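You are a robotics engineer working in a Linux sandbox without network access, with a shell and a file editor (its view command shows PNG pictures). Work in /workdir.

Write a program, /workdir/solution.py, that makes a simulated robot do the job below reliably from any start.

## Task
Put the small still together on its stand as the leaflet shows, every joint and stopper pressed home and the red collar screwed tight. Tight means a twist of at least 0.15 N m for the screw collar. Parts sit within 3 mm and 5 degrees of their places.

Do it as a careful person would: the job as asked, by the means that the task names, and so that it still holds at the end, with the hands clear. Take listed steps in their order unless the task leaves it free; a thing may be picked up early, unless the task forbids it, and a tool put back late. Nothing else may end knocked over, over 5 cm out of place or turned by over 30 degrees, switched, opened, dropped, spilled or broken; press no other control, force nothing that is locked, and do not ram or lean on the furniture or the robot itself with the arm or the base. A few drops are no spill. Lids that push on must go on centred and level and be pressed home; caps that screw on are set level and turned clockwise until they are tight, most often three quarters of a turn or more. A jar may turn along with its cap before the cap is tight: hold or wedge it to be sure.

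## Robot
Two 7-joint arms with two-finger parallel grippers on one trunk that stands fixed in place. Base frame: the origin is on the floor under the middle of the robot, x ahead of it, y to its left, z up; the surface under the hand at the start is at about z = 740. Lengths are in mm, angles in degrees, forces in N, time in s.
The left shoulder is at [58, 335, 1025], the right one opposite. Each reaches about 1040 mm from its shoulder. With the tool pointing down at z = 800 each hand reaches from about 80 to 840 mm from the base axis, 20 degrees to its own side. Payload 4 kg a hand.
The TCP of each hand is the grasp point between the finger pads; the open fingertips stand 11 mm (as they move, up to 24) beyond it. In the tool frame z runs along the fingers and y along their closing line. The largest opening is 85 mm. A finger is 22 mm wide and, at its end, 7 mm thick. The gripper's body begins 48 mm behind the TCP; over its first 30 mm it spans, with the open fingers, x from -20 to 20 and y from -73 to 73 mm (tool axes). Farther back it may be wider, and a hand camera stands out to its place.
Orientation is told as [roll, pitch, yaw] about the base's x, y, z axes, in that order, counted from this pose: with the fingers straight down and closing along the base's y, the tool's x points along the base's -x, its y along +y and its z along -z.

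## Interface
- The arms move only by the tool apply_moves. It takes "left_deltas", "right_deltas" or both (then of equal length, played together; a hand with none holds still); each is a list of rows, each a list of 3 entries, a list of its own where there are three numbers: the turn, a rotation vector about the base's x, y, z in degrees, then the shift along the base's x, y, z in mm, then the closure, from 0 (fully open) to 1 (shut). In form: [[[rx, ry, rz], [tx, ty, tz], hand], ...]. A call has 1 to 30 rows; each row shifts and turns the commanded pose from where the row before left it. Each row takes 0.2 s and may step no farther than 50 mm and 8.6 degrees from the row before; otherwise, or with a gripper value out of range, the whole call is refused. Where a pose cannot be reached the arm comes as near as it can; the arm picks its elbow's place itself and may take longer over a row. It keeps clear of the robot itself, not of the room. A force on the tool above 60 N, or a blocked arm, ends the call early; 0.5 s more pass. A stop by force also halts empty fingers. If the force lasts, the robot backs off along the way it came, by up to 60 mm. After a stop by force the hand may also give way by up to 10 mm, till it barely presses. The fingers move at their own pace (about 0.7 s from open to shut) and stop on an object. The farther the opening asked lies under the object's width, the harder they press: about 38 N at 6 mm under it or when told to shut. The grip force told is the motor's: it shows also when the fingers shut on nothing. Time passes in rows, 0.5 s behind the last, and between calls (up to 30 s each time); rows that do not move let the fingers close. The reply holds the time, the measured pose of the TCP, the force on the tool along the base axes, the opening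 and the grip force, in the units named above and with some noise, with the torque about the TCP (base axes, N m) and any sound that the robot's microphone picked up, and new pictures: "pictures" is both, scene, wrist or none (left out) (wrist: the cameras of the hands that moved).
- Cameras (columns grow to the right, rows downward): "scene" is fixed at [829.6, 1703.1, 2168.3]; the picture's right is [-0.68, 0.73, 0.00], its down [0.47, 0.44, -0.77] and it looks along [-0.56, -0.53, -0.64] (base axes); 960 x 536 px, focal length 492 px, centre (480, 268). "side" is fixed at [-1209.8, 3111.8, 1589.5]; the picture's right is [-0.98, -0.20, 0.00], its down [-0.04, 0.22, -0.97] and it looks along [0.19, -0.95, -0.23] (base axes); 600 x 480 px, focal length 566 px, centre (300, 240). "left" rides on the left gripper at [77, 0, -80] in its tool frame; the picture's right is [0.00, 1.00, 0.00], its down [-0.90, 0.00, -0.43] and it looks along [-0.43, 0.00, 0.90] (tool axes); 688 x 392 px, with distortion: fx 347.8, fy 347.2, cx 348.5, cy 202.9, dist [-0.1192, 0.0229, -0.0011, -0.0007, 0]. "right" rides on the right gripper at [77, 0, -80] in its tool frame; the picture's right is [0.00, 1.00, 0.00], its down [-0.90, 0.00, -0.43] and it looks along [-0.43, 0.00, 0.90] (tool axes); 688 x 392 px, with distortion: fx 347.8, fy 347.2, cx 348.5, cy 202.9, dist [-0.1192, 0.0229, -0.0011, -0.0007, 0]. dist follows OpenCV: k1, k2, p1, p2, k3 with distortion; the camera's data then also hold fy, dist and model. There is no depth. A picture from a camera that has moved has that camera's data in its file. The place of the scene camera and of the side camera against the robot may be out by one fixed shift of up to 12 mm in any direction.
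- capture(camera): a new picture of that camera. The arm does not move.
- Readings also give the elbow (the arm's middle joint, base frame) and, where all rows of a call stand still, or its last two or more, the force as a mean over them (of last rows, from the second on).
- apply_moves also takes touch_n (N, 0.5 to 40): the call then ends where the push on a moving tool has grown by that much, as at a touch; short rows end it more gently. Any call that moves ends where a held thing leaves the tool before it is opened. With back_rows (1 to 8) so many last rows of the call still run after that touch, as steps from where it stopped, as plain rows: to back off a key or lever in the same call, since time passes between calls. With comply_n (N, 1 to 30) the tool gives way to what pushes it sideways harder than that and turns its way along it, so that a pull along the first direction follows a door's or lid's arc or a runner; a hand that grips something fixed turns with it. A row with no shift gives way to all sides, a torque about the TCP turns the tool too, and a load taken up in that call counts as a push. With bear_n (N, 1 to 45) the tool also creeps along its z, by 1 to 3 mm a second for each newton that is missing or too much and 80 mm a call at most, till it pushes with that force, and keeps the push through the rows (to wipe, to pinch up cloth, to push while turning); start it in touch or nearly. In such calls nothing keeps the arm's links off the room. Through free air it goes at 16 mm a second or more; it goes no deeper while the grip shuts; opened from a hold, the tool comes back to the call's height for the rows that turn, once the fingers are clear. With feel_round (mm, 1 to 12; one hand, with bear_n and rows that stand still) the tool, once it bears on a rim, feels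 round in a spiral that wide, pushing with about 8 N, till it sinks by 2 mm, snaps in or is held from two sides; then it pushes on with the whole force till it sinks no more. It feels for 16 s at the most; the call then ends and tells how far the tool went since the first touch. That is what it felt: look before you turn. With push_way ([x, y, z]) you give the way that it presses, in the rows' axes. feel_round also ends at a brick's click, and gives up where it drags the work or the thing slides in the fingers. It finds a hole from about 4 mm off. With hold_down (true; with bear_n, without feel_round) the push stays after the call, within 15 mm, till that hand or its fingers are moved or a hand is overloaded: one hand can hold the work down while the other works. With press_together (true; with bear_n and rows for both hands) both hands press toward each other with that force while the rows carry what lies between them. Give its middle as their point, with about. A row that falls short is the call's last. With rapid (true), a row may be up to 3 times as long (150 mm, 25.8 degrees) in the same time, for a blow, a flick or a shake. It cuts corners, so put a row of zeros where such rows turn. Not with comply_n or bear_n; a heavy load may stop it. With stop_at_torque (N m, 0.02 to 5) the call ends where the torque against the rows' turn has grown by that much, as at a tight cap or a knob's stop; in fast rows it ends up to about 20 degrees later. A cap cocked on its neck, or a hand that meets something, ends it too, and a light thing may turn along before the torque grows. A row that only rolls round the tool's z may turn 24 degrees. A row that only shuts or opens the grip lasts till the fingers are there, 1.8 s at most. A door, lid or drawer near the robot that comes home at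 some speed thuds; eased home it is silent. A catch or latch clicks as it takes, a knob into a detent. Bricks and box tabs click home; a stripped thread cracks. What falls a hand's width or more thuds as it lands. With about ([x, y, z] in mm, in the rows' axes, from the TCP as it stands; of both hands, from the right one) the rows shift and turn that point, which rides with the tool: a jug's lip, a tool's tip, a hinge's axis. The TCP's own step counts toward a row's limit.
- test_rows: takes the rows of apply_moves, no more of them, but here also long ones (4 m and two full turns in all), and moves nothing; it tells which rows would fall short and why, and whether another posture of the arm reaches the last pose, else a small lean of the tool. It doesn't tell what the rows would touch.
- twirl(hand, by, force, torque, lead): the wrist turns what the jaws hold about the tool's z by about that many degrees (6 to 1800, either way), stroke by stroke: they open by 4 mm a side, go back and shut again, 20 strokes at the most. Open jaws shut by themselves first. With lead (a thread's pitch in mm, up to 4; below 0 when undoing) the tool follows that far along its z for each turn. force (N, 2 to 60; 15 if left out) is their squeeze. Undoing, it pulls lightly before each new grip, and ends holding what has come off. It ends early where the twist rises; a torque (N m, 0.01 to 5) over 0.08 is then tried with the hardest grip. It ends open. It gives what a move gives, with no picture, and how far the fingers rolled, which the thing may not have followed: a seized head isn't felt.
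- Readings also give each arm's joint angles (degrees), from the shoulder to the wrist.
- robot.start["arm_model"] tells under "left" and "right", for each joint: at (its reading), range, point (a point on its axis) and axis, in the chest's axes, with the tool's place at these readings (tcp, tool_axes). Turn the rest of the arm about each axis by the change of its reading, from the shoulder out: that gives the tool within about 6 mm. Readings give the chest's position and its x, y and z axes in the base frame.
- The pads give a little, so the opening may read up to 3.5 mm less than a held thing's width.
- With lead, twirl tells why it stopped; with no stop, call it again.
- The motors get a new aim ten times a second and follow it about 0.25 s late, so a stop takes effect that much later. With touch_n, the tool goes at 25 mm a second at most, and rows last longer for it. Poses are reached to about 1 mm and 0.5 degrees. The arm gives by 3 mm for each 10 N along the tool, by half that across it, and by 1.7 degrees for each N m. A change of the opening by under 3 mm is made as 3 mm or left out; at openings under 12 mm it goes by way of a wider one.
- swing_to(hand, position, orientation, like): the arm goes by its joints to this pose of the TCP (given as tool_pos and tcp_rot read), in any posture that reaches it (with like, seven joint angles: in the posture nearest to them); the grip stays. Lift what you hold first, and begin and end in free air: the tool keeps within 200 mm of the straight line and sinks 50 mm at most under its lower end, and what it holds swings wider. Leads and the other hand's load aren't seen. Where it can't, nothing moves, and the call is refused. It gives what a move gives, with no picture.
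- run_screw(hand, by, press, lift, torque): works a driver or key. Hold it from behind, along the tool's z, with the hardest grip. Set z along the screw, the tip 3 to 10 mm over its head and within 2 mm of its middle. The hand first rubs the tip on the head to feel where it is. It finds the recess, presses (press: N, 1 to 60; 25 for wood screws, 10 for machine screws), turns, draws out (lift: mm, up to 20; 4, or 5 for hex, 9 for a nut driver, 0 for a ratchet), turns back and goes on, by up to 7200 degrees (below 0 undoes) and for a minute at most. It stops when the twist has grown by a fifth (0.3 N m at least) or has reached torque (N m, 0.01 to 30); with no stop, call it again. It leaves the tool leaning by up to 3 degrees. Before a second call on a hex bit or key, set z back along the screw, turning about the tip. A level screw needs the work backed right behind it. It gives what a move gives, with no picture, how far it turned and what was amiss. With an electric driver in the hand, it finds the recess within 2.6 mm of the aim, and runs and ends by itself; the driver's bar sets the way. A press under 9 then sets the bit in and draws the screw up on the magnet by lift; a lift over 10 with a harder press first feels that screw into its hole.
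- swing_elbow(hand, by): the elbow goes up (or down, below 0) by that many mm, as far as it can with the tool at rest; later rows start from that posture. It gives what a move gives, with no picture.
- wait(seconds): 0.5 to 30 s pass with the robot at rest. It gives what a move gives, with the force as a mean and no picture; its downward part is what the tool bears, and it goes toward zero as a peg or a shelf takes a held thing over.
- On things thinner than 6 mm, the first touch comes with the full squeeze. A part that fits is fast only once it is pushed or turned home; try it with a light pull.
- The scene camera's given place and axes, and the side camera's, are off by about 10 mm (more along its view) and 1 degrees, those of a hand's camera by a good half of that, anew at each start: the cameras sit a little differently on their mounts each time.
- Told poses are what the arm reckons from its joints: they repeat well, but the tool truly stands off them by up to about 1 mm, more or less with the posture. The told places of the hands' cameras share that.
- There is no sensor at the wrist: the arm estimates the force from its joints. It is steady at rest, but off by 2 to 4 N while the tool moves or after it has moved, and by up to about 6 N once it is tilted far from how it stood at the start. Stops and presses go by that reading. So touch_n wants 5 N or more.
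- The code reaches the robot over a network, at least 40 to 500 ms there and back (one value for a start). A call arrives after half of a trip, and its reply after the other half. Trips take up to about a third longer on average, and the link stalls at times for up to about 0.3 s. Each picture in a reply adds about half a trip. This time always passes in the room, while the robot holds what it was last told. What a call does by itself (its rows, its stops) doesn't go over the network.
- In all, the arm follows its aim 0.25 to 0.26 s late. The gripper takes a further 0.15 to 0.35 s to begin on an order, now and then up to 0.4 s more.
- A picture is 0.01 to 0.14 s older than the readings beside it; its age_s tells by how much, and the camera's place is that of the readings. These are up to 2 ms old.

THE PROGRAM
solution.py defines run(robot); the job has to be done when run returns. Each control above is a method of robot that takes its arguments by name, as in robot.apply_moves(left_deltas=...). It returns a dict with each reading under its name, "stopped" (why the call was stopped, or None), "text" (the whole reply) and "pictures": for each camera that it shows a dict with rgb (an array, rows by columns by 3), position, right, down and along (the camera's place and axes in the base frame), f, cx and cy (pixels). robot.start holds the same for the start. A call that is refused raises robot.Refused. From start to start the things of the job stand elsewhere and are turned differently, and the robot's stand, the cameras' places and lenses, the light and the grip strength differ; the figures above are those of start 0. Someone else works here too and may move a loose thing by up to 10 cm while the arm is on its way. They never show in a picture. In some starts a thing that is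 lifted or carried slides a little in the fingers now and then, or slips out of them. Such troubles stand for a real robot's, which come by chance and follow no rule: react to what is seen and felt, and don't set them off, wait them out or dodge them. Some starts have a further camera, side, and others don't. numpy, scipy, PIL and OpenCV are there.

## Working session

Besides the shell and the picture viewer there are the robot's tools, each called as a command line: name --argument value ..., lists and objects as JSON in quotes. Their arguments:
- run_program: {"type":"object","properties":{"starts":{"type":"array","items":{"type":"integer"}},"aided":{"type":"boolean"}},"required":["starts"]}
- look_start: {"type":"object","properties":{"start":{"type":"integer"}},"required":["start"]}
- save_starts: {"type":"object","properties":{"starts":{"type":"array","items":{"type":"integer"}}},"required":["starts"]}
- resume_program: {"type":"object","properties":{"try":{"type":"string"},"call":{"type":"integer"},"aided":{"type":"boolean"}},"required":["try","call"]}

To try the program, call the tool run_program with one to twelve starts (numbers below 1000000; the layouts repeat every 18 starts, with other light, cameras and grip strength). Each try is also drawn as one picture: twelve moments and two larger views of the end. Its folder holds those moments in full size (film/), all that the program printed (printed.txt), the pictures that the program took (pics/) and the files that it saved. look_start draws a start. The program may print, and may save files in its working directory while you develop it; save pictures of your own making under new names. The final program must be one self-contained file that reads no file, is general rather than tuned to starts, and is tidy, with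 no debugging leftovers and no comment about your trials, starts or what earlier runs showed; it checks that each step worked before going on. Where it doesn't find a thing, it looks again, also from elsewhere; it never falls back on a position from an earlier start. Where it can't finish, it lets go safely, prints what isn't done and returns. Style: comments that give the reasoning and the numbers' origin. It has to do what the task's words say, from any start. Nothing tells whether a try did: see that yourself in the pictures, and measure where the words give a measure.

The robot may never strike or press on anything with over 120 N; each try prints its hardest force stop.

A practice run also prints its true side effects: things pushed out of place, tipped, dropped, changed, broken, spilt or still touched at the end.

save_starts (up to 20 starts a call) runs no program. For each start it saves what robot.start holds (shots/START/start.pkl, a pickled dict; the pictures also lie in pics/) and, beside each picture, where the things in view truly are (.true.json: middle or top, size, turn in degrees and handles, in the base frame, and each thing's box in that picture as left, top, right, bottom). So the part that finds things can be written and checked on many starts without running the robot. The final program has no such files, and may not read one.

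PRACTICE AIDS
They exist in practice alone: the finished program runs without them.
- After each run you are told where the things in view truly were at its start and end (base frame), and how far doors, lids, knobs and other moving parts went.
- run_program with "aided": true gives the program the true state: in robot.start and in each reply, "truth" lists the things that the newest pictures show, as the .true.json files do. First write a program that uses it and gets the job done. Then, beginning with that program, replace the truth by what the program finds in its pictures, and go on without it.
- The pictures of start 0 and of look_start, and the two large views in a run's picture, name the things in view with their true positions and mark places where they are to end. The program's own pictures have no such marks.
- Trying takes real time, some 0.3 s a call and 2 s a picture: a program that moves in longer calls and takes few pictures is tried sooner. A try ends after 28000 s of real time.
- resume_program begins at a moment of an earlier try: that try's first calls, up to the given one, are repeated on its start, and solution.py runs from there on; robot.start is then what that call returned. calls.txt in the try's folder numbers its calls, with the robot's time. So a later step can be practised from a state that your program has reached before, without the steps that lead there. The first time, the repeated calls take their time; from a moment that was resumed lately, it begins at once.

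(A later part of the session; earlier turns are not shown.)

run_program --starts '[300,301,302,303,304,305,306,307,308,309,310,311]' --aided false

```text
start 300: the program ran to its end; ended at 2221 s after 1067 calls; force stops 0; side effects: none; picture: runs/025_start300/film.png
truly, at the start (base frame, mm): heating block middle [736.0, 47.0, 760.0], turned -170.0 degrees; boiling flask middle [626.0, 184.0, 781.0], turned 4.0 degrees; copper gauze roll middle [718.0, 314.0, 788.0], turned -82.0 degrees; lagging sleeve middle [371.0, 109.0, 772.0], turned -156.0 degrees; cork mat middle [674.0, -79.0, 744.0], turned 75.0 degrees; cooling block middle [431.0, -238.0, 759.0], turned -56.0 degrees; graduated receiver middle [890.0, -291.0, 774.0], turned -44.0 degrees; sealing bush middle [681.0, -340.0, 773.0], turned -91.0 degrees; stem thermometer middle [679.0, -440.0, 796.0], turned -91.0 degrees; fractionating column middle [390.0, 297.0, 755.0], turned -81.0 degrees; vent adaptor middle [368.0, -396.0, 751.0], turned -118.0 degrees; coil condenser middle [563.0, -488.0, 753.0], turned -85.0 degrees; drying tube middle [571.0, -222.0, 751.0], turned 106.0 degrees; vent plug middle [560.0, -347.0, 749.0], turned -63.0 degrees; still bridge middle [514.0, 426.0, 752.0], turned 68.0 degrees; screw collar middle [680.0, -390.0, 777.0], turned -91.0 degrees
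truly, at the end (base frame, mm): heating block middle [595.0, 23.0, 782.0], turned -170.0 degrees; boiling flask middle [595.0, 22.0, 817.0], turned 3.0 degrees; lagging sleeve middle [595.0, 20.0, 897.0], turned -110.0 degrees; cork mat middle [595.0, -97.0, 766.0], turned 75.0 degrees; cooling block middle [595.0, -97.0, 789.0], turned -54.0 degrees; graduated receiver middle [595.0, -97.0, 818.0], turned 80.0 degrees; stem thermometer middle [595.0, 20.0, 1055.0], turned -31.0 degrees; fractionating column middle [595.0, 21.0, 913.0], turned 96.0 degrees; vent adaptor middle [596.0, -119.0, 861.0], turned -88.0 degrees; coil condenser middle [602.0, -98.0, 926.0], turned -87.0 degrees; drying tube middle [597.0, -143.0, 907.0], turned -121.0 degrees; vent plug middle [597.0, -144.0, 943.0], turned 18.0 degrees; still bridge middle [595.0, -40.0, 1000.0], turned -90.0 degrees; screw collar middle [595.0, 20.0, 1041.0], turned -160.0 degrees; joint stopper middle [596.0, -100.0, 1017.0], turned -93.0 degrees
The still is built.
cpu 157 calls 1057 fitted 17

start 301: the program ran to its end; ended at 1989 s after 977 calls; force stops 0; side effects: none; picture: runs/025_start301/film.png
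truly, at the start (base frame, mm): heating block middle [746.0, 248.0, 760.0], turned -111.0 degrees; boiling flask middle [419.0, 6.0, 781.0], turned 52.0 degrees; copper gauze roll middle [655.0, 257.0, 788.0], turned -90.0 degrees; lagging sleeve middle [602.0, 408.0, 772.0], turned 143.0 degrees; cork mat middle [524.0, -432.0, 744.0], turned 90.0 degrees; cooling block middle [499.0, -549.0, 759.0], turned -51.0 degrees; graduated receiver middle [440.0, -288.0, 774.0], turned 107.0 degrees; sealing bush middle [625.0, -383.0, 773.0], turned -90.0 degrees; stem thermometer middle [625.0, -483.0, 796.0], turned -90.0 degrees; fractionating column middle [699.0, 14.0, 755.0], turned -136.0 degrees; vent adaptor middle [611.0, -573.0, 751.0], turned 6.0 degrees; coil condenser middle [609.0, -202.0, 794.0], turned -24.0 degrees; drying tube middle [756.0, -331.0, 751.0], turned 80.0 degrees; vent plug middle [642.0, -85.0, 749.0], turned 36.0 degrees; still bridge middle [483.0, 361.0, 752.0], turned 73.0 degrees; screw collar middle [625.0, -433.0, 777.0], turned -90.0 degrees
truly, at the end (base frame, mm): heating block middle [545.0, -28.0, 782.0], turned -106.0 degrees; boiling flask middle [546.0, -28.0, 817.0], turned 52.0 degrees; copper gauze roll middle [545.0, -28.0, 910.0], turned -71.0 degrees; lagging sleeve middle [545.0, -30.0, 897.0], turned 145.0 degrees; cork mat middle [545.0, -147.0, 766.0], turned 91.0 degrees; cooling block middle [545.0, -148.0, 789.0], turned -47.0 degrees; graduated receiver middle [545.0, -148.0, 818.0], turned -157.0 degrees; stem thermometer middle [546.0, -31.0, 1055.0], turned -120.0 degrees; fractionating column middle [546.0, -29.0, 913.0], turned 60.0 degrees; vent adaptor middle [544.0, -170.0, 861.0], turned -91.0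 degrees; coil condenser middle [552.0, -149.0, 926.0], turned -91.0 degrees; drying tube middle [544.0, -194.0, 907.0], turned -101.0 degrees; vent plug middle [544.0, -194.0, 943.0], turned -79.0 degrees; still bridge middle [546.0, -90.0, 1000.0], turned -90.0 degrees; screw collar middle [546.0, -30.0, 1041.0], turned -172.0 degrees; joint stopper middle [545.0, -150.0, 1017.0], turned 172.0 degrees
The still is built.
cpu 165 calls 976 fitted 17

start 302: the program ran to its end; ended at 2281 s after 1076 calls; force stops 0; side effects: none; picture: runs/025_start302/film.png
truly, at the start (base frame, mm): heating block middle [508.0, 126.0, 760.0], turned 119.0 degrees; boiling flask middle [413.0, 256.0, 781.0], turned -100.0 degrees; copper gauze roll middle [655.0, 257.0, 788.0], turned -90.0 degrees; lagging sleeve middle [845.0, 177.0, 772.0], turned -141.0 degrees; cork mat middle [763.0, -379.0, 744.0], turned -1.0 degrees; cooling block middle [374.0, -337.0, 759.0], turned 136.0 degrees; graduated receiver middle [503.0, -535.0, 774.0], turned 107.0 degrees; sealing bush middle [610.0, -342.0, 773.0], turned -85.0 degrees; stem thermometer middle [619.0, -441.0, 796.0], turned -85.0 degrees; fractionating column middle [708.0, 264.0, 755.0], turned 84.0 degrees; vent adaptor middle [663.0, -15.0, 751.0], turned 97.0 degrees; coil condenser middle [437.0, -177.0, 753.0], turned 48.0 degrees; drying tube middle [568.0, -311.0, 751.0], turned -74.0 degrees; vent plug middle [669.0, -113.0, 749.0], turned -132.0 degrees; still bridge middle [594.0, 383.0, 752.0], turned -121.0 degrees; screw collar middle [615.0, -391.0, 777.0], turned -85.0 degrees
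truly, at the end (base frame, mm): heating block middle [545.0, -27.0, 782.0], turned 119.0 degrees; boiling flask middle [545.0, -28.0, 817.0], turned -100.0 degrees; copper gauze roll middle [545.0, -28.0, 910.0], turned -75.0 degrees; lagging sleeve middle [544.0, -30.0, 897.0], turned -159.0 degrees; cork mat middle [545.0, -147.0, 766.0], turned 0.0 degrees; cooling block middle [545.0, -147.0, 789.0], turned 139.0 degrees; graduated receiver middle [545.0, -147.0, 818.0], turned -152.0 degrees; stem thermometer middle [546.0, -30.0, 1055.0], turned -83.0 degrees; fractionating column middle [545.0, -29.0, 913.0], turned 104.0 degrees; vent adaptor middle [545.0, -169.0, 861.0], turned -91.0 degrees; coil condenser middle [552.0, -148.0, 926.0], turned -90.0 degrees; drying tube middle [545.0, -193.0, 907.0], turned -89.0 degrees; vent plug middle [545.0, -194.0, 943.0], turned -101.0 degrees; still bridge middle [545.0, -89.0, 1000.0], turned -90.0 degrees; screw collar middle [545.0, -30.0, 1041.0], turned 165.0 degrees; joint stopper middle [545.0, -150.0, 1017.0], turned 142.0 degrees
The still is built.
cpu 193 calls 1075 fitted 17

start 303: the program ran to its end; ended at 2081 s after 1014 calls; force stops 0; side effects: none; picture: runs/025_start303/film.png
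truly, at the start (base frame, mm): heating block middle [405.0, 356.0, 760.0], turned 74.0 degrees; boiling flask middle [733.0, 7.0, 781.0], turned 82.0 degrees; copper gauze roll middle [705.0, 307.0, 788.0], turned -90.0 degrees; lagging sleeve middle [791.0, 212.0, 772.0], turned -176.0 degrees; cork mat middle [416.0, -111.0, 744.0], turned -118.0 degrees; cooling block middle [439.0, -509.0, 759.0], turned 57.0 degrees; graduated receiver middle [696.0, -147.0, 774.0], turned -121.0 degrees; sealing bush middle [664.0, -318.0, 773.0], turned -92.0 degrees; stem thermometer middle [660.0, -418.0, 796.0], turned -92.0 degrees; fractionating column middle [531.0, 123.0, 755.0], turned -170.0 degrees; vent adaptor middle [436.0, -361.0, 751.0], turned -75.0 degrees; coil condenser middle [771.0, -83.0, 753.0], turned -57.0 degrees; drying tube middle [559.0, -245.0, 751.0], turned -168.0 degrees; vent plug middle [792.0, -317.0, 749.0], turned 172.0 degrees; still bridge middle [537.0, 288.0, 752.0], turned 166.0 degrees; screw collar middle [662.0, -368.0, 777.0], turned -92.0 degrees
truly, at the end (base frame, mm): heating block middle [595.0, 23.0, 782.0], turned 87.0 degrees; boiling flask middle [595.0, 22.0, 817.0], turned 83.0 degrees; lagging sleeve middle [595.0, 21.0, 897.0], turned -178.0 degrees; cork mat middle [595.0, -98.0, 766.0], turned -119.0 degrees; cooling block middle [595.0, -97.0, 789.0], turned 59.0 degrees; graduated receiver middle [595.0, -98.0, 818.0], turned -45.0 degrees; stem thermometer middle [595.0, 19.0, 1055.0], turned -107.0 degrees; fractionating column middle [595.0, 21.0, 913.0], turned -74.0 degrees; vent adaptor middle [595.0, -120.0, 861.0], turned -90.0 degrees; coil condenser middle [602.0, -99.0, 926.0], turned -90.0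 degrees; drying tube middle [595.0, -144.0, 907.0], turned -105.0 degrees; vent plug middle [595.0, -144.0, 943.0], turned -120.0 degrees; still bridge middle [595.0, -40.0, 1000.0], turned -90.0 degrees; screw collar middle [595.0, 20.0, 1041.0], turned 180.0 degrees; joint stopper middle [595.0, -100.0, 1017.0], turned 148.0 degrees
The still is built.
cpu 155 calls 1010 fitted 17

start 304: the program ran to its end; ended at 2625 s after 1148 calls; force stops 0; side effects: none; picture: runs/025_start304/film.png
truly, at the start (base frame, mm): heating block middle [383.0, 205.0, 760.0], turned -155.0 degrees; boiling flask middle [593.0, 389.0, 781.0], turned 95.0 degrees; copper gauze roll middle [735.0, 477.0, 788.0], turned -82.0 degrees; lagging sleeve middle [501.0, 237.0, 772.0], turned -28.0 degrees; cork mat middle [370.0, -82.0, 744.0], turned -179.0 degrees; cooling block middle [707.0, 44.0, 759.0], turned -111.0 degrees; graduated receiver middle [460.0, 62.0, 774.0], turned -171.0 degrees; sealing bush middle [670.0, -221.0, 773.0], turned -90.0 degrees; stem thermometer middle [671.0, -321.0, 796.0], turned -90.0 degrees; fractionating column middle [657.0, 263.0, 755.0], turned 114.0 degrees; vent adaptor middle [532.0, -282.0, 751.0], turned 127.0 degrees; coil condenser middle [803.0, -130.0, 765.0], turned 13.0 degrees; drying tube middle [809.0, -189.0, 751.0], turned -97.0 degrees; vent plug middle [663.0, -380.0, 749.0], turned 163.0 degrees; still bridge middle [717.0, 165.0, 752.0], turned 54.0 degrees; screw collar middle [671.0, -271.0, 777.0], turned -90.0 degrees
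truly, at the end (base frame, mm): heating block middle [595.0, 173.0, 782.0], turned -154.0 degrees; boiling flask middle [595.0, 172.0, 817.0], turned 94.0 degrees; lagging sleeve middle [596.0, 170.0, 897.0], turned -27.0 degrees; cork mat middle [595.0, 52.0, 766.0], turned -170.0 degrees; cooling block middle [595.0, 52.0, 789.0], turned -109.0 degrees; graduated receiver middle [595.0, 52.0, 818.0], turned -82.0 degrees; stem thermometer middle [595.0, 171.0, 1055.0], turned -29.0 degrees; fractionating column middle [595.0, 172.0, 913.0], turned -116.0 degrees; vent adaptor middle [595.0, 31.0, 861.0], turned -89.0 degrees; coil condenser middle [602.0, 52.0, 926.0], turned -89.0 degrees; drying tube middle [596.0, 7.0, 907.0], turned 63.0 degrees; vent plug middle [596.0, 6.0, 943.0], turned -95.0 degrees; still bridge middle [596.0, 111.0, 1000.0], turned -90.0 degrees; screw collar middle [595.0, 171.0, 1041.0], turned -101.0 degrees; joint stopper middle [596.0, 51.0, 1017.0], turned 177.0 degrees
The still is built.
cpu 285 calls 1148 fitted 17

start 305: the program ran to its end; ended at 2077 s after 1025 calls; force stops 0; side effects: none; picture: runs/025_start305/film.png
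truly, at the start (base frame, mm): heating block middle [658.0, 494.0, 760.0], turned -119.0 degrees; boiling flask middle [540.0, 362.0, 781.0], turned -87.0 degrees; copper gauze roll middle [754.0, 446.0, 788.0], turned -88.0 degrees; lagging sleeve middle [925.0, 481.0, 772.0], turned 152.0 degrees; cork mat middle [775.0, 56.0, 744.0], turned -107.0 degrees; cooling block middle [477.0, 20.0, 759.0], turned -178.0 degrees; graduated receiver middle [876.0, -380.0, 774.0], turned -154.0 degrees; sealing bush middle [722.0, -174.0, 773.0], turned -89.0 degrees; stem thermometer middle [723.0, -274.0, 796.0], turned -89.0 degrees; fractionating column middle [621.0, 289.0, 755.0], turned 25.0 degrees; vent adaptor middle [498.0, -279.0, 751.0], turned 66.0 degrees; coil condenser middle [721.0, -382.0, 753.0], turned -100.0 degrees; drying tube middle [568.0, -331.0, 751.0], turned -91.0 degrees; vent plug middle [754.0, 138.0, 749.0], turned -37.0 degrees; still bridge middle [769.0, 380.0, 777.0], turned -6.0 degrees; screw collar middle [723.0, -224.0, 777.0], turned -89.0 degrees
truly, at the end (base frame, mm): heating block middle [645.0, 173.0, 782.0], turned -118.0 degrees; boiling flask middle [645.0, 173.0, 817.0], turned -88.0 degrees; lagging sleeve middle [646.0, 171.0, 897.0], turned 152.0 degrees; cork mat middle [645.0, 53.0, 766.0], turned -107.0 degrees; cooling block middle [645.0, 53.0, 789.0], turned -175.0 degrees; graduated receiver middle [645.0, 53.0, 818.0], turned -63.0 degrees; stem thermometer middle [645.0, 171.0, 1055.0], turned -45.0 degrees; fractionating column middle [645.0, 172.0, 913.0], turned -150.0 degrees; vent adaptor middle [646.0, 31.0, 861.0], turned -89.0 degrees; coil condenser middle [652.0, 52.0, 926.0], turned -89.0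 degrees; drying tube middle [646.0, 7.0, 907.0], turned -92.0 degrees; vent plug middle [646.0, 7.0, 943.0], turned -139.0 degrees; still bridge middle [645.0, 111.0, 1000.0], turned -90.0 degrees; screw collar middle [645.0, 170.0, 1041.0], turned -122.0 degrees; joint stopper middle [645.0, 51.0, 1017.0], turned -84.0 degrees
The still is built.
cpu 157 calls 1025 fitted 17

start 306: the program ran to its end; ended at 2202 s after 1018 calls; force stops 0; side effects: none; picture: runs/025_start306/film.png
truly, at the start (base frame, mm): heating block middle [490.0, 261.0, 760.0], turned -61.0 degrees; boiling flask middle [394.0, 89.0, 781.0], turned -167.0 degrees; copper gauze roll middle [655.0, 357.0, 788.0], turned -90.0 degrees; lagging sleeve middle [445.0, 388.0, 772.0], turned -128.0 degrees; cork mat middle [464.0, -322.0, 744.0], turned 90.0 degrees; cooling block middle [649.0, 62.0, 759.0], turned -50.0 degrees; graduated receiver middle [448.0, -227.0, 774.0], turned -18.0 degrees; sealing bush middle [637.0, -264.0, 773.0], turned -95.0 degrees; stem thermometer middle [629.0, -363.0, 796.0], turned -95.0 degrees; fractionating column middle [607.0, 213.0, 755.0], turned -85.0 degrees; vent adaptor middle [498.0, -10.0, 770.0], turned 8.0 degrees; coil condenser middle [524.0, -450.0, 753.0], turned -36.0 degrees; drying tube middle [757.0, -388.0, 751.0], turned -37.0 degrees; vent plug middle [694.0, -84.0, 749.0], turned -67.0 degrees; still bridge middle [756.0, 270.0, 752.0], turned 11.0 degrees; screw collar middle [633.0, -314.0, 777.0], turned -95.0 degrees
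truly, at the end (base frame, mm): heating block middle [545.0, 72.0, 782.0], turned -62.0 degrees; boiling flask middle [545.0, 72.0, 817.0], turned -168.0 degrees; lagging sleeve middle [547.0, 71.0, 897.0], turned -129.0 degrees; cork mat middle [545.0, -48.0, 766.0], turned 91.0 degrees; cooling block middle [545.0, -47.0, 789.0], turned -49.0 degrees; graduated receiver middle [545.0, -47.0, 818.0], turned -20.0 degrees; stem thermometer middle [545.0, 70.0, 1055.0], turned -116.0 degrees; fractionating column middle [545.0, 72.0, 913.0], turned 74.0 degrees; vent adaptor middle [544.0, -69.0, 861.0], turned -92.0 degrees; coil condenser middle [552.0, -49.0, 926.0], turned -91.0 degrees; drying tube middle [544.0, -94.0, 907.0], turned -92.0 degrees; vent plug middle [544.0, -94.0, 943.0], turned -100.0 degrees; still bridge middle [545.0, 11.0, 1000.0], turned -91.0 degrees; screw collar middle [545.0, 70.0, 1041.0], turned -164.0 degrees; joint stopper middle [544.0, -49.0, 1017.0], turned 145.0 degrees
The still is built.
cpu 263 calls 1016 fitted 17

start 307: the program ran to its end; ended at 2195 s after 1062 calls; force stops 0; side effects: none; picture: runs/025_start307/film.png
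truly, at the start (base frame, mm): heating block middle [613.0, 579.0, 760.0], turned -149.0 degrees; boiling flask middle [479.0, 345.0, 781.0], turned 82.0 degrees; copper gauze roll middle [681.0, 293.0, 788.0], turned -92.0 degrees; lagging sleeve middle [465.0, 196.0, 772.0], turned -40.0 degrees; cork mat middle [520.0, -166.0, 744.0], turned -37.0 degrees; cooling block middle [505.0, -28.0, 759.0], turned 15.0 degrees; graduated receiver middle [703.0, -63.0, 774.0], turned -144.0 degrees; sealing bush middle [629.0, -226.0, 773.0], turned -92.0 degrees; stem thermometer middle [626.0, -326.0, 796.0], turned -92.0 degrees; fractionating column middle [805.0, 400.0, 755.0], turned -77.0 degrees; vent adaptor middle [756.0, -171.0, 751.0], turned -137.0 degrees; coil condenser middle [658.0, -455.0, 753.0], turned -118.0 degrees; drying tube middle [526.0, -371.0, 751.0], turned 16.0 degrees; vent plug middle [533.0, -189.0, 757.0], turned -109.0 degrees; still bridge middle [465.0, 497.0, 752.0], turned 16.0 degrees; screw collar middle [627.0, -276.0, 777.0], turned -92.0 degrees
truly, at the end (base frame, mm): heating block middle [595.0, 122.0, 782.0], turned -138.0 degrees; boiling flask middle [595.0, 121.0, 817.0], turned 81.0 degrees; lagging sleeve middle [596.0, 119.0, 897.0], turned -40.0 degrees; cork mat middle [595.0, 2.0, 766.0], turned -37.0 degrees; cooling block middle [595.0, 3.0, 789.0], turned 16.0 degrees; graduated receiver middle [594.0, 2.0, 818.0], turned -130.0 degrees; stem thermometer middle [595.0, 119.0, 1055.0], turned -31.0 degrees; fractionating column middle [595.0, 121.0, 913.0], turned 90.0 degrees; vent adaptor middle [594.0, -20.0, 861.0], turned -90.0 degrees; coil condenser middle [601.0, 1.0, 926.0], turned -90.0 degrees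; drying tube middle [594.0, -44.0, 907.0], turned -120.0 degrees; vent plug middle [594.0, -45.0, 943.0], turned -76.0 degrees; still bridge middle [595.0, 60.0, 1000.0], turned -90.0 degrees; screw collar middle [595.0, 119.0, 1041.0], turned -104.0 degrees; joint stopper middle [595.0, 0.0, 1017.0], turned 127.0 degrees
The still is built.
cpu 218 calls 1060 fitted 17

start 308: the program ran to its end; ended at 2229 s after 1060 calls; force stops 0; side effects: none; picture: runs/025_start308/film.png
truly, at the start (base frame, mm): heating block middle [354.0, 195.0, 760.0], turned 7.0 degrees; boiling flask middle [722.0, 237.0, 781.0], turned -114.0 degrees; copper gauze roll middle [626.0, 313.0, 788.0], turned -85.0 degrees; lagging sleeve middle [492.0, 445.0, 772.0], turned 140.0 degrees; cork mat middle [415.0, -121.0, 744.0], turned 146.0 degrees; cooling block middle [439.0, -2.0, 759.0], turned 50.0 degrees; graduated receiver middle [834.0, -290.0, 774.0], turned 176.0 degrees; sealing bush middle [632.0, -274.0, 773.0], turned -93.0 degrees; stem thermometer middle [627.0, -374.0, 796.0], turned -93.0 degrees; fractionating column middle [542.0, 324.0, 755.0], turned 81.0 degrees; vent adaptor middle [652.0, -74.0, 751.0], turned 145.0 degrees; coil condenser middle [386.0, -281.0, 753.0], turned -104.0 degrees; drying tube middle [561.0, -390.0, 751.0], turned -71.0 degrees; vent plug middle [612.0, 30.0, 749.0], turned -18.0 degrees; still bridge middle [332.0, 314.0, 752.0], turned -169.0 degrees; screw collar middle [629.0, -324.0, 777.0], turned -93.0 degrees
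truly, at the end (base frame, mm): heating block middle [545.0, 72.0, 782.0], turned 7.0 degrees; boiling flask middle [545.0, 72.0, 817.0], turned -114.0 degrees; copper gauze roll middle [545.0, 71.0, 910.0], turned -87.0 degrees; lagging sleeve middle [546.0, 70.0, 897.0], turned 143.0 degrees; cork mat middle [545.0, -48.0, 766.0], turned 147.0 degrees; cooling block middle [545.0, -48.0, 789.0], turned 56.0 degrees; graduated receiver middle [545.0, -48.0, 818.0], turned -78.0 degrees; stem thermometer middle [544.0, 70.0, 1055.0], turned -109.0 degrees; fractionating column middle [545.0, 71.0, 913.0], turned 82.0 degrees; vent adaptor middle [545.0, -70.0, 861.0], turned -89.0 degrees; coil condenser middle [552.0, -49.0, 926.0], turned -88.0 degrees; drying tube middle [546.0, -94.0, 907.0], turned -74.0 degrees; vent plug middle [546.0, -94.0, 943.0], turned -117.0 degrees; still bridge middle [545.0, 10.0, 1000.0], turned -90.0 degrees; screw collar middle [545.0, 70.0, 1041.0], turned -155.0 degrees; joint stopper middle [545.0, -50.0, 1017.0], turned -50.0 degrees
The still is built.
cpu 186 calls 1060 fitted 17

start 309: the program ran to its end; ended at 2200 s after 977 calls; force stops 0; side effects: none; picture: runs/025_start309/film.png
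truly, at the start (base frame, mm): heating block middle [458.0, 127.0, 760.0], turned 80.0 degrees; boiling flask middle [488.0, 244.0, 781.0], turned 95.0 degrees; copper gauze roll middle [655.0, 257.0, 788.0], turned -90.0 degrees; lagging sleeve middle [583.0, 105.0, 772.0], turned -85.0 degrees; cork mat middle [782.0, -580.0, 744.0], turned 11.0 degrees; cooling block middle [449.0, -508.0, 759.0], turned -69.0 degrees; graduated receiver middle [573.0, -423.0, 774.0], turned -127.0 degrees; sealing bush middle [650.0, -376.0, 773.0], turned -94.0 degrees; stem thermometer middle [643.0, -476.0, 796.0], turned -94.0 degrees; fractionating column middle [712.0, 420.0, 755.0], turned -23.0 degrees; vent adaptor middle [618.0, -578.0, 751.0], turned 65.0 degrees; coil condenser middle [384.0, -161.0, 753.0], turned 100.0 degrees; drying tube middle [614.0, -155.0, 751.0], turned -112.0 degrees; vent plug middle [581.0, -329.0, 749.0], turned -66.0 degrees; still bridge middle [802.0, 232.0, 752.0], turned -107.0 degrees; screw collar middle [646.0, -426.0, 777.0], turned -94.0 degrees
truly, at the end (base frame, mm): heating block middle [545.0, -28.0, 782.0], turned 81.0 degrees; boiling flask middle [546.0, -28.0, 817.0], turned 95.0 degrees; lagging sleeve middle [545.0, -29.0, 897.0], turned -85.0 degrees; cork mat middle [545.0, -148.0, 766.0], turned 12.0 degrees; cooling block middle [545.0, -147.0, 789.0], turned -67.0 degrees; graduated receiver middle [545.0, -148.0, 818.0], turned -33.0 degrees; stem thermometer middle [545.0, -30.0, 1055.0], turned -124.0 degrees; fractionating column middle [546.0, -28.0, 913.0], turned 104.0 degrees; vent adaptor middle [545.0, -169.0, 861.0], turned -90.0 degrees; coil condenser middle [552.0, -149.0, 926.0], turned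 -89.0 degrees; drying tube middle [545.0, -194.0, 907.0], turned -109.0 degrees; vent plug middle [545.0, -194.0, 943.0], turned -107.0 degrees; still bridge middle [545.0, -89.0, 1000.0], turned -90.0 degrees; screw collar middle [546.0, -30.0, 1041.0], turned -163.0 degrees; joint stopper middle [545.0, -150.0, 1017.0], turned 118.0 degrees
The still is built.
cpu 169 calls 977 fitted 17

start 310: the program ran to its end; ended at 2071 s after 995 calls; force stops 0; side effects: none; picture: runs/025_start310/film.png
truly, at the start (base frame, mm): heating block middle [387.0, 31.0, 760.0], turned -123.0 degrees; boiling flask middle [465.0, 537.0, 781.0], turned -180.0 degrees; copper gauze roll middle [677.0, 380.0, 788.0], turned -92.0 degrees; lagging sleeve middle [678.0, 571.0, 772.0], turned 132.0 degrees; cork mat middle [486.0, -349.0, 744.0], turned 73.0 degrees; cooling block middle [695.0, 11.0, 759.0], turned 13.0 degrees; graduated receiver middle [687.0, -419.0, 774.0], turned -130.0 degrees; sealing bush middle [627.0, -206.0, 773.0], turned -92.0 degrees; stem thermometer middle [624.0, -306.0, 796.0], turned -92.0 degrees; fractionating column middle [526.0, 459.0, 755.0], turned -177.0 degrees; vent adaptor middle [668.0, 118.0, 751.0], turned -137.0 degrees; coil condenser middle [733.0, -194.0, 794.0], turned 133.0 degrees; drying tube middle [531.0, -216.0, 751.0], turned 4.0 degrees; vent plug middle [617.0, 41.0, 749.0], turned 137.0 degrees; still bridge middle [409.0, 164.0, 752.0], turned 167.0 degrees; screw collar middle [625.0, -256.0, 777.0], turned -92.0 degrees
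truly, at the end (base frame, mm): heating block middle [545.0, 122.0, 782.0], turned -123.0 degrees; boiling flask middle [545.0, 122.0, 817.0], turned -180.0 degrees; lagging sleeve middle [545.0, 120.0, 897.0], turned 134.0 degrees; cork mat middle [545.0, 2.0, 766.0], turned 74.0 degrees; cooling block middle [545.0, 2.0, 789.0], turned 24.0 degrees; graduated receiver middle [546.0, 2.0, 818.0], turned 3.0 degrees; stem thermometer middle [545.0, 120.0, 1055.0], turned -92.0 degrees; fractionating column middle [545.0, 121.0, 913.0], turned 89.0 degrees; vent adaptor middle [545.0, -20.0, 861.0], turned -91.0 degrees; coil condenser middle [552.0, 0.0, 926.0], turned -92.0 degrees; drying tube middle [545.0, -44.0, 907.0], turned -93.0 degrees; vent plug middle [545.0, -45.0, 943.0], turned -96.0 degrees; still bridge middle [545.0, 60.0, 1000.0], turned -90.0 degrees; joint stopper middle [545.0, 0.0, 1017.0], turned -167.0 degrees
The still is built.
cpu 191 calls 994 fitted 17

start 311: the program ran to its end; ended at 2142 s after 1130 calls; force stops 0; side effects: none; picture: runs/025_start311/film.png
truly, at the start (base frame, mm): heating block middle [499.0, 104.0, 760.0], turned 22.0 degrees; boiling flask middle [594.0, 300.0, 781.0], turned -49.0 degrees; copper gauze roll middle [678.0, 458.0, 788.0], turned -84.0 degrees; lagging sleeve middle [509.0, 448.0, 772.0], turned 71.0 degrees; cork mat middle [491.0, -172.0, 744.0], turned -115.0 degrees; cooling block middle [480.0, -41.0, 759.0], turned 12.0 degrees; graduated receiver middle [582.0, -369.0, 774.0], turned -57.0 degrees; sealing bush middle [698.0, -226.0, 773.0], turned -87.0 degrees; stem thermometer middle [704.0, -326.0, 796.0], turned -87.0 degrees; fractionating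 column middle [734.0, 160.0, 755.0], turned -107.0 degrees; vent adaptor middle [870.0, -282.0, 751.0], turned 94.0 degrees; coil condenser middle [620.0, -96.0, 754.0], turned 121.0 degrees; drying tube middle [704.0, -429.0, 751.0], turned 106.0 degrees; vent plug middle [642.0, -379.0, 749.0], turned -109.0 degrees; still bridge middle [655.0, 166.0, 777.0], turned -89.0 degrees; screw collar middle [701.0, -276.0, 777.0], turned -87.0 degrees
truly, at the end (base frame, mm): heating block middle [607.0, 119.0, 788.0], turned 26.0 degrees; boiling flask middle [594.0, 300.0, 781.0], turned -49.0 degrees; copper gauze roll middle [678.0, 458.0, 788.0], turned -84.0 degrees; lagging sleeve middle [509.0, 448.0, 772.0], turned 71.0 degrees; cork mat middle [420.0, -359.0, 744.0], turned -28.0 degrees; cooling block middle [480.0, -41.0, 759.0], turned 12.0 degrees; graduated receiver middle [582.0, -369.0, 774.0], turned -57.0 degrees; sealing bush middle [698.0, -226.0, 773.0], turned -87.0 degrees; stem thermometer middle [704.0, -326.0, 796.0], turned -87.0 degrees; fractionating column middle [734.0, 160.0, 755.0], turned -107.0 degrees; vent adaptor middle [870.0, -282.0, 751.0], turned 94.0 degrees; coil condenser middle [620.0, -96.0, 754.0], turned 121.0 degrees; drying tube middle [704.0, -429.0, 751.0], turned 106.0 degrees; vent plug middle [642.0, -379.0, 749.0], turned -109.0 degrees; still bridge middle [418.0, 140.0, 777.0], turned -89.0 degrees; screw collar middle [701.0, -276.0, 777.0], turned -87.0 degrees
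Stopped: the cork mat doesn't go onto its seat. Not done: cork mat, flask, cooling block, column, receiver, gauze, adaptor, sleeve, condenser, drying tube, bridge, plug, bush, stopper, collar, thermometer, setting the still true.
cpu 272 calls 1130 fitted 1
```

```bash
cd /workdir; cut -c1-220 runs/025_start311/say.txt | head -150
```

```text
69 inspect ['bridge'] bridge gone missing ['bridge'] @162
69 take_stock []  missing ['bridge'] @162
69  cornered? heating block 0.18 0.18
69  cornered? cork mat 3.98 3.98
69  cornered? flask 0.52 0.52
69  cornered? cooling block 0.12 0.12
69  cornered? column 1.26 1.26
69  cornered? condenser 1.24 1.24
112 inspect ['bridge'] bridge [654 163 780] t0  missing [] @310
112 take_stock [] bridge [654 163 780] t0  missing [] @310
112 heating block left True 0.13 [597.9 122.3 762 ] 45.00 tilts 0.00 0.00 @310
115  seen 0.22 [[-1 0.2 -0.1]]
127 inspect ['heating block'] heating block [685 162 760] t0  missing [] @371
127 !! the heating block isn't where it was @371
127 aside bridge left 1.27 [420 78.1 740.4] @371
131  seen 0.47 [[-2.4 -0.4 -1.5]]
133  seen 0.49 [[-0.4 0 -1.9]]
135  grip 23.90 24.60 [0.2 -0.7 0.7]
147  held 0.18 [0.1 0 1.4 1.3 0.6 0.8] 0.34 [-2.5 1.2 -1.6 2.5 3.8 -0.4]
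147  -> 0.44
151  low -0.95 [-0.8 0.2 5 ]
153 heating block left True 0.13 [597.9 122.3 762 ] 45.00 tilts 0.00 0.00 @426
159  seen 0.05 [[-0.5 2 0 ]]
173 inspect ['heating block'] heating block [508 102 768] t7  missing [] @467
173 !! the heating block isn't where it was @467
173 heating block left True 0.31 [597.9 122.3 762 ] 45.00 tilts 7.04 0.00 @467
178  seen 0.18 [[-0.7 -0.3 -0.8]]
180  seen 0.17 [[-0.3 -0.2 -1.1]]
182  grip 56.60 56.60 [0.2 -1.5 1.7]
195  mouth 0.57 [0 -0.8 -1.1]
195  held 0.18 [0 0 0 1 -0.4 0.5] 0.45 [2.2 1.7 -0.1 -10.4 6.1 -6.5]
195  -> 0.39
202  low 10.18 [1.2 -1 -0.2]
207  low 9.88 [-1.1 -0.5 -0.9]
212  low 9.78 [0.7 -0.1 0.3]
217  low 9.78 [0.5 -0.3 0.6]
222  low 9.58 [-0.2 0 1.1]
231  mouth 0.63 [0.7 -0.7 -1.2]
231  held 0.36 [0.2 0.4 0 0.6 1.6 1.7] 0.55 [4.5 6.2 -0.2 -5.6 6.2 -2.2]
231  -> 0.31
238  low 7.11 [-0.2 0.3 1.6]
242  after 0.20 [1 -1.3 4.5] 0.31
250  after 0.29 [2.9 -0.8 0.2] 3.57 0.86 12.54
250 !! the heating block didn't stay in its place @591
250 heating block left True 0.23 [597.9 122.3 762 ] 45.00 tilts 12.54 0.00 @591
257  seen 0.17 [[-0.9 -0.3 0.2]]
259  seen 0.14 [[-0.6 -0.5 0.6]]
261  grip 57.80 56.60 [1.3 -2.6 2.6]
273  mouth 0.68 [-1 0.6 -1.2]
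273  held 0.17 [-0.1 -0.2 0 -0.2 0.6 -0.4] 0.70 [-1.7 -0.2 -0.1 -8.1 3 -2.7]
273  -> 0.70
280  low 6.69 [1 -1.2 0.7]
284  after 0.45 [1.7 -0.8 -3.2] 2.13
284 cork mat right True 3.76 [597.8 2.3 762 ] 0.00 tilts 0.00 0.00 @654
289  seen 0.67 [[-1.1 -0.6 -1 ]]
291  seen 0.71 [[0 0.2 -0.9]]
293  grip 56.60 57.60 [1.7 -0.4 1.4]
307  mouth 0.30 [4.4 -1.7 3 ]
307  held 0.25 [-0.2 0.1 0 0 0.9 -2.5] 0.28 [2.4 0.9 0.1 0.1 -0.8 7.3]
307  -> 0.25
314  low 10.46 [0.9 0.7 1.5]
319  low 10.66 [1.7 0.8 -0.2]
324  low 10.86 [0.5 -0.3 0.7]
329  low 10.46 [1.2 -0.2 1.2]
334  low 10.56 [2.1 1.5 0.6]
346  mouth 0.31 [5.2 -1.7 3 ]
346  held 0.24 [-0.2 0.1 0 0.4 0.4 0 ] 0.29 [2.8 0.1 0 -1 -2.8 8.9]
346  -> 0.24
356  mouth 0.26 [5.3 -1.8 3.1]
356  held 0.15 [-0.2 0.1 0 0.5 0.4 -0.1] 0.28 [3 0.5 0 -0.2 -0.9 9.6]
356  -> 0.33
356 !! the cork mat and its seat can't be made out @788
356 !! the cork mat and its seat can't be made out @788
371  held 0.21 [0 -0.1 0 -1.8 -2.3 0.6] 0.29 [0.3 0.2 0 -0.9 -2.5 2.6]
371  -> 0.43
375  low 2.44 [2.6 0.8 0.8]
393 inspect ['cork mat'] cork mat [420 -357 744] t0  missing [] @876
393 cork mat right True 5.30 [597.8 2.3 762 ] 0.00 tilts 15.00 15.00 @876
397  seen 0.61 [[-0.1 0.5 -0.8]]
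399  seen 0.64 [[-0.1 -0.1 -0.9]]
401  grip 56.60 57.60 [1.3 0.5 0.1]
413  mouth 0.23 [-1.8 -0.8 2.8]
413  held 0.19 [-0.3 -0.4 0 -1.1 0.6 -1.9] 0.38 [1 2.4 0 3.4 -2.1 5.9]
413  -> 0.50
419  mouth 0.27 [3.4 -1.6 3.4]
419  held 0.33 [0.2 0.2 0 -1.4 -0.3 -0.1] 0.35 [0.7 0.4 0 -1.5 -0.2 -0.1]
419  -> 0.46
419 !! the cork mat and its seat can't be made out @928
419 !! the cork mat and its seat can't be made out @928
427  held 0.34 [0.4 0.4 0 1.2 -2.1 0.3] 0.35 [1.3 1.6 0 0.9 -1.7 0.4]
427  -> 0.52
431  low 1.28 [1.2 1.5 0.6]
448 inspect ['cork mat'] cork mat [419 -359 744] t0  missing [] @987
448 cork mat right True 5.30 [597.8 2.3 762 ] 0.00 tilts 15.00 15.00 @987
452  seen 0.63 [[0.1 0.4 -1.2]]
454  seen 0.64 [[0 0 -0.8]]
456  grip 58.10 57.60 [1.1 0 -0.4]
467  mouth 0.31 [4.9 -1.6 2.8]
467  held 0.20 [-0.2 -0.3 0 -1.5 0.7 -2.1] 0.37 [0.6 2.4 0 2.6 -2.1 5.3]
467  -> 0.64
474  low 19.42 [1.8 0.2 0.1]
479  low 16.02 [2.3 -0.9 0.4]
484  low 19.32 [2.6 -2.1 -1 ]
489  low 18.92 [0 -1 -1.6]
494  low 16.82 [-0.9 0.5 -0.4]
503  mouth 0.31 [5.1 -1.6 2.9]
503  held 0.07 [0 0.1 0 1.6 0.1 1.7] 0.25 [12 18.1 -0.4 -2.5 2.2 3.5]
503  -> 0.48
510  low 16.77 [1.5 0.4 0 ]
515  low 16.87 [1.2 0.8 0.7]
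520  low 17.87 [0.4 1.3 -0.8]
525  low 16.67 [1.2 2.3 -0.3]
530  low 16.47 [3.3 1.6 0 ]
540  mouth 0.30 [3.7 -1.8 2.8]
540  held 0.11 [0 0 0 2.2 -0.7 -1.5] 0.34 [9.4 19.2 -0.4 3.1 -0.7 0.7]
540  -> 0.55
549  mouth 0.25 [-1.8 -2.3 5 ]
549  held 0.34 [0.2 0.3 0 0.7 0.2 -0.4] 0.44 [2.3 5.5 0.1 -3.9 0 0 ]
549  -> 0.44
549 !! the cork mat and its seat can't be made out @1138
549 !! the cork mat and its seat can't be made out @1138
560  held 0.23 [0.3 0.4 0.1 -0.7 1 -0.2] 0.36 [0.4 2.5 1.1 1 -0.6 -1.9]
560  -> 0.48
562  low 1.71 [0.9 1.7 -0.2]
577 inspect ['cork mat'] cork mat [417 -358 744] t0  missing [] @1204
577 cork mat right True 5.30 [597.8 2.3 762 ] 0.00 tilts 15.00 15.00 @1204
581  seen 0.64 [[0 0.4 -0.8]]
583  seen 0.64 [[-0.3 0 -1.1]]
585  grip 55.90 57.60 [1.5 0.8 0.6]
597  mouth 0.32 [5.7 -1.5 2.6]
597  held 0.19 [-0.1 -0.2 0 -1.5 0.6 -2.5] 0.40 [0.7 2.4 0 3 -2.4 5.1]
597  -> 0.64
604  low 20.19 [1.8 1.7 -0.5]
609  low 18.59 [0.3 1.6 -0.1]
614  low 18.89 [2.1 1.9 0.3]
619  low 18.69 [1.1 2 -0.3]
624  low 18.69 [0.7 -0.6 0.2]
632  mouth 0.33 [5.5 -1.4 2.8]
632  held 0.15 [0.1 0.1 0 -0.2 -0.5 -1.1] 0.36 [3.2 4.8 0 -0.6 0.4 1.1]
632  -> 0.63
639  low 18.94 [2.1 1.3 0.4]
644  low 19.14 [0 0.7 -0.7]
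649  low 19.24 [1.3 3.5 -0.3]
654  low 18.84 [1.6 1.9 -1.3]
659  low 18.84 [0.8 0.7 -0.3]
668  mouth 0.31 [4.7 -1.4 3.3]
668  held 0.15 [0.1 0.2 0 0.6 -1 -0.4] 0.38 [2.6 4.4 0 0.2 0.1 1 ]
668  -> 0.69
675  low 19.10 [0.1 1.2 1.7]
680  low 18.90 [0.4 0.9 -0.2]
```

```bash
cd /workdir; grep -H '!!\|note\|refused' runs/025_start30*/say.txt runs/025_start310/say.txt | cut -c9-220 | head -70
```

```text
_start300/say.txt:236  note heard: snap
_start300/say.txt:386  note heard: snap
_start300/say.txt:490  note heard: snap
_start300/say.txt:519 !! the drying tube isn't where it was @1038
_start300/say.txt:555  note heard: snap
_start300/say.txt:657  note heard: snap
_start300/say.txt:659  note stopped in row 3 (left hand): the held thing left the tool; the commanded pose is now the measured one
_start300/say.txt:672  note heard: thud | stopped (right hand): the held thing left the tool; the commanded pose is now the measured one
_start300/say.txt:672 !! the plug slipped out of the fingers @1337
_start300/say.txt:721  refused swing_to it found no way there; nothing moved
_start300/say.txt:724  refused swing_to it found no way there; nothing moved
_start300/say.txt:724  refused swing_to it found no way there; nothing moved
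_start300/say.txt:724  refused swing_to it found no way there; nothing moved
_start300/say.txt:724  refused swing_to it found no way there; nothing moved
_start300/say.txt:724  refused swing_to it found no way there; nothing moved
_start300/say.txt:724  refused swing_to it found no way there; nothing moved
_start300/say.txt:724  refused swing_to it found no way there; nothing moved
_start300/say.txt:724  refused swing_to it found no way there; nothing moved
_start300/say.txt:748  note heard: snap
_start300/say.txt:863  note heard: snap
_start300/say.txt:1015  refused swing_to it found no way there; nothing moved
_start301/say.txt:226  note heard: snap
_start301/say.txt:301  note heard: thud
_start301/say.txt:388  note heard: snap
_start301/say.txt:447 !! the fingers didn't get hold of the sleeve @859
_start301/say.txt:512  note heard: snap
_start301/say.txt:550  note heard: snap
_start301/say.txt:577  refused swing_to it found no way there; nothing moved
_start301/say.txt:645  note heard: snap
_start301/say.txt:681  note heard: snap
_start301/say.txt:812  note heard: snap
_start302/say.txt:237  note heard: snap
_start302/say.txt:348  note heard: snap
_start302/say.txt:401  note stopped in row 3 (left hand): the held thing left the tool; the commanded pose is now the measured one
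_start302/say.txt:402  note stopped in row 5 (left hand): the held thing left the tool; the commanded pose is now the measured one
_start302/say.txt:402 !! the sleeve slipped out of the fingers @820
_start302/say.txt:487  refused swing_to it found no way there; nothing moved
_start302/say.txt:515  note heard: snap
_start302/say.txt:585  note heard: snap
_start302/say.txt:686  note heard: snap
_start302/say.txt:772  note heard: snap
_start302/say.txt:903  note heard: snap
_start303/say.txt:75 !! the heating block isn't where it was @161
_start303/say.txt:260  note heard: snap
_start303/say.txt:314  refused swing_to it found no way there; nothing moved
_start303/say.txt:427  note heard: snap
_start303/say.txt:514  refused swing_to it found no way there; nothing moved
_start303/say.txt:539  note heard: snap
_start303/say.txt:579  note heard: snap
_start303/say.txt:603  refused swing_to it found no way there; nothing moved
_start303/say.txt:689  note heard: snap
_start303/say.txt:703  refused swing_to it found no way there; nothing moved
_start303/say.txt:728  note heard: snap
_start303/say.txt:831  note heard: snap
_start304/say.txt:261  note heard: snap
_start304/say.txt:381  note heard: snap
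_start304/say.txt:464  note heard: thud | stopped (right hand): the held thing left the tool; the commanded pose is now the measured one
_start304/say.txt:464 !! the condenser slipped out of the fingers @1021
_start304/say.txt:565  note heard: snap
_start304/say.txt:613 !! the drying tube isn't where it was @1328
_start304/say.txt:651  note heard: snap
_start304/say.txt:675  note stopped in row 6 (right hand): the held thing left the tool; the commanded pose is now the measured one
_start304/say.txt:675 !! the bridge slipped out of the fingers @1465
_start304/say.txt:811  note heard: snap
_start304/say.txt:849  note heard: snap
_start304/say.txt:954  note heard: snap
_start305/say.txt:257  note heard: snap
_start305/say.txt:421  note heard: snap
_start305/say.txt:541  note heard: snap
_start305/say.txt:565 !! the drying tube isn't where it was @1084
```

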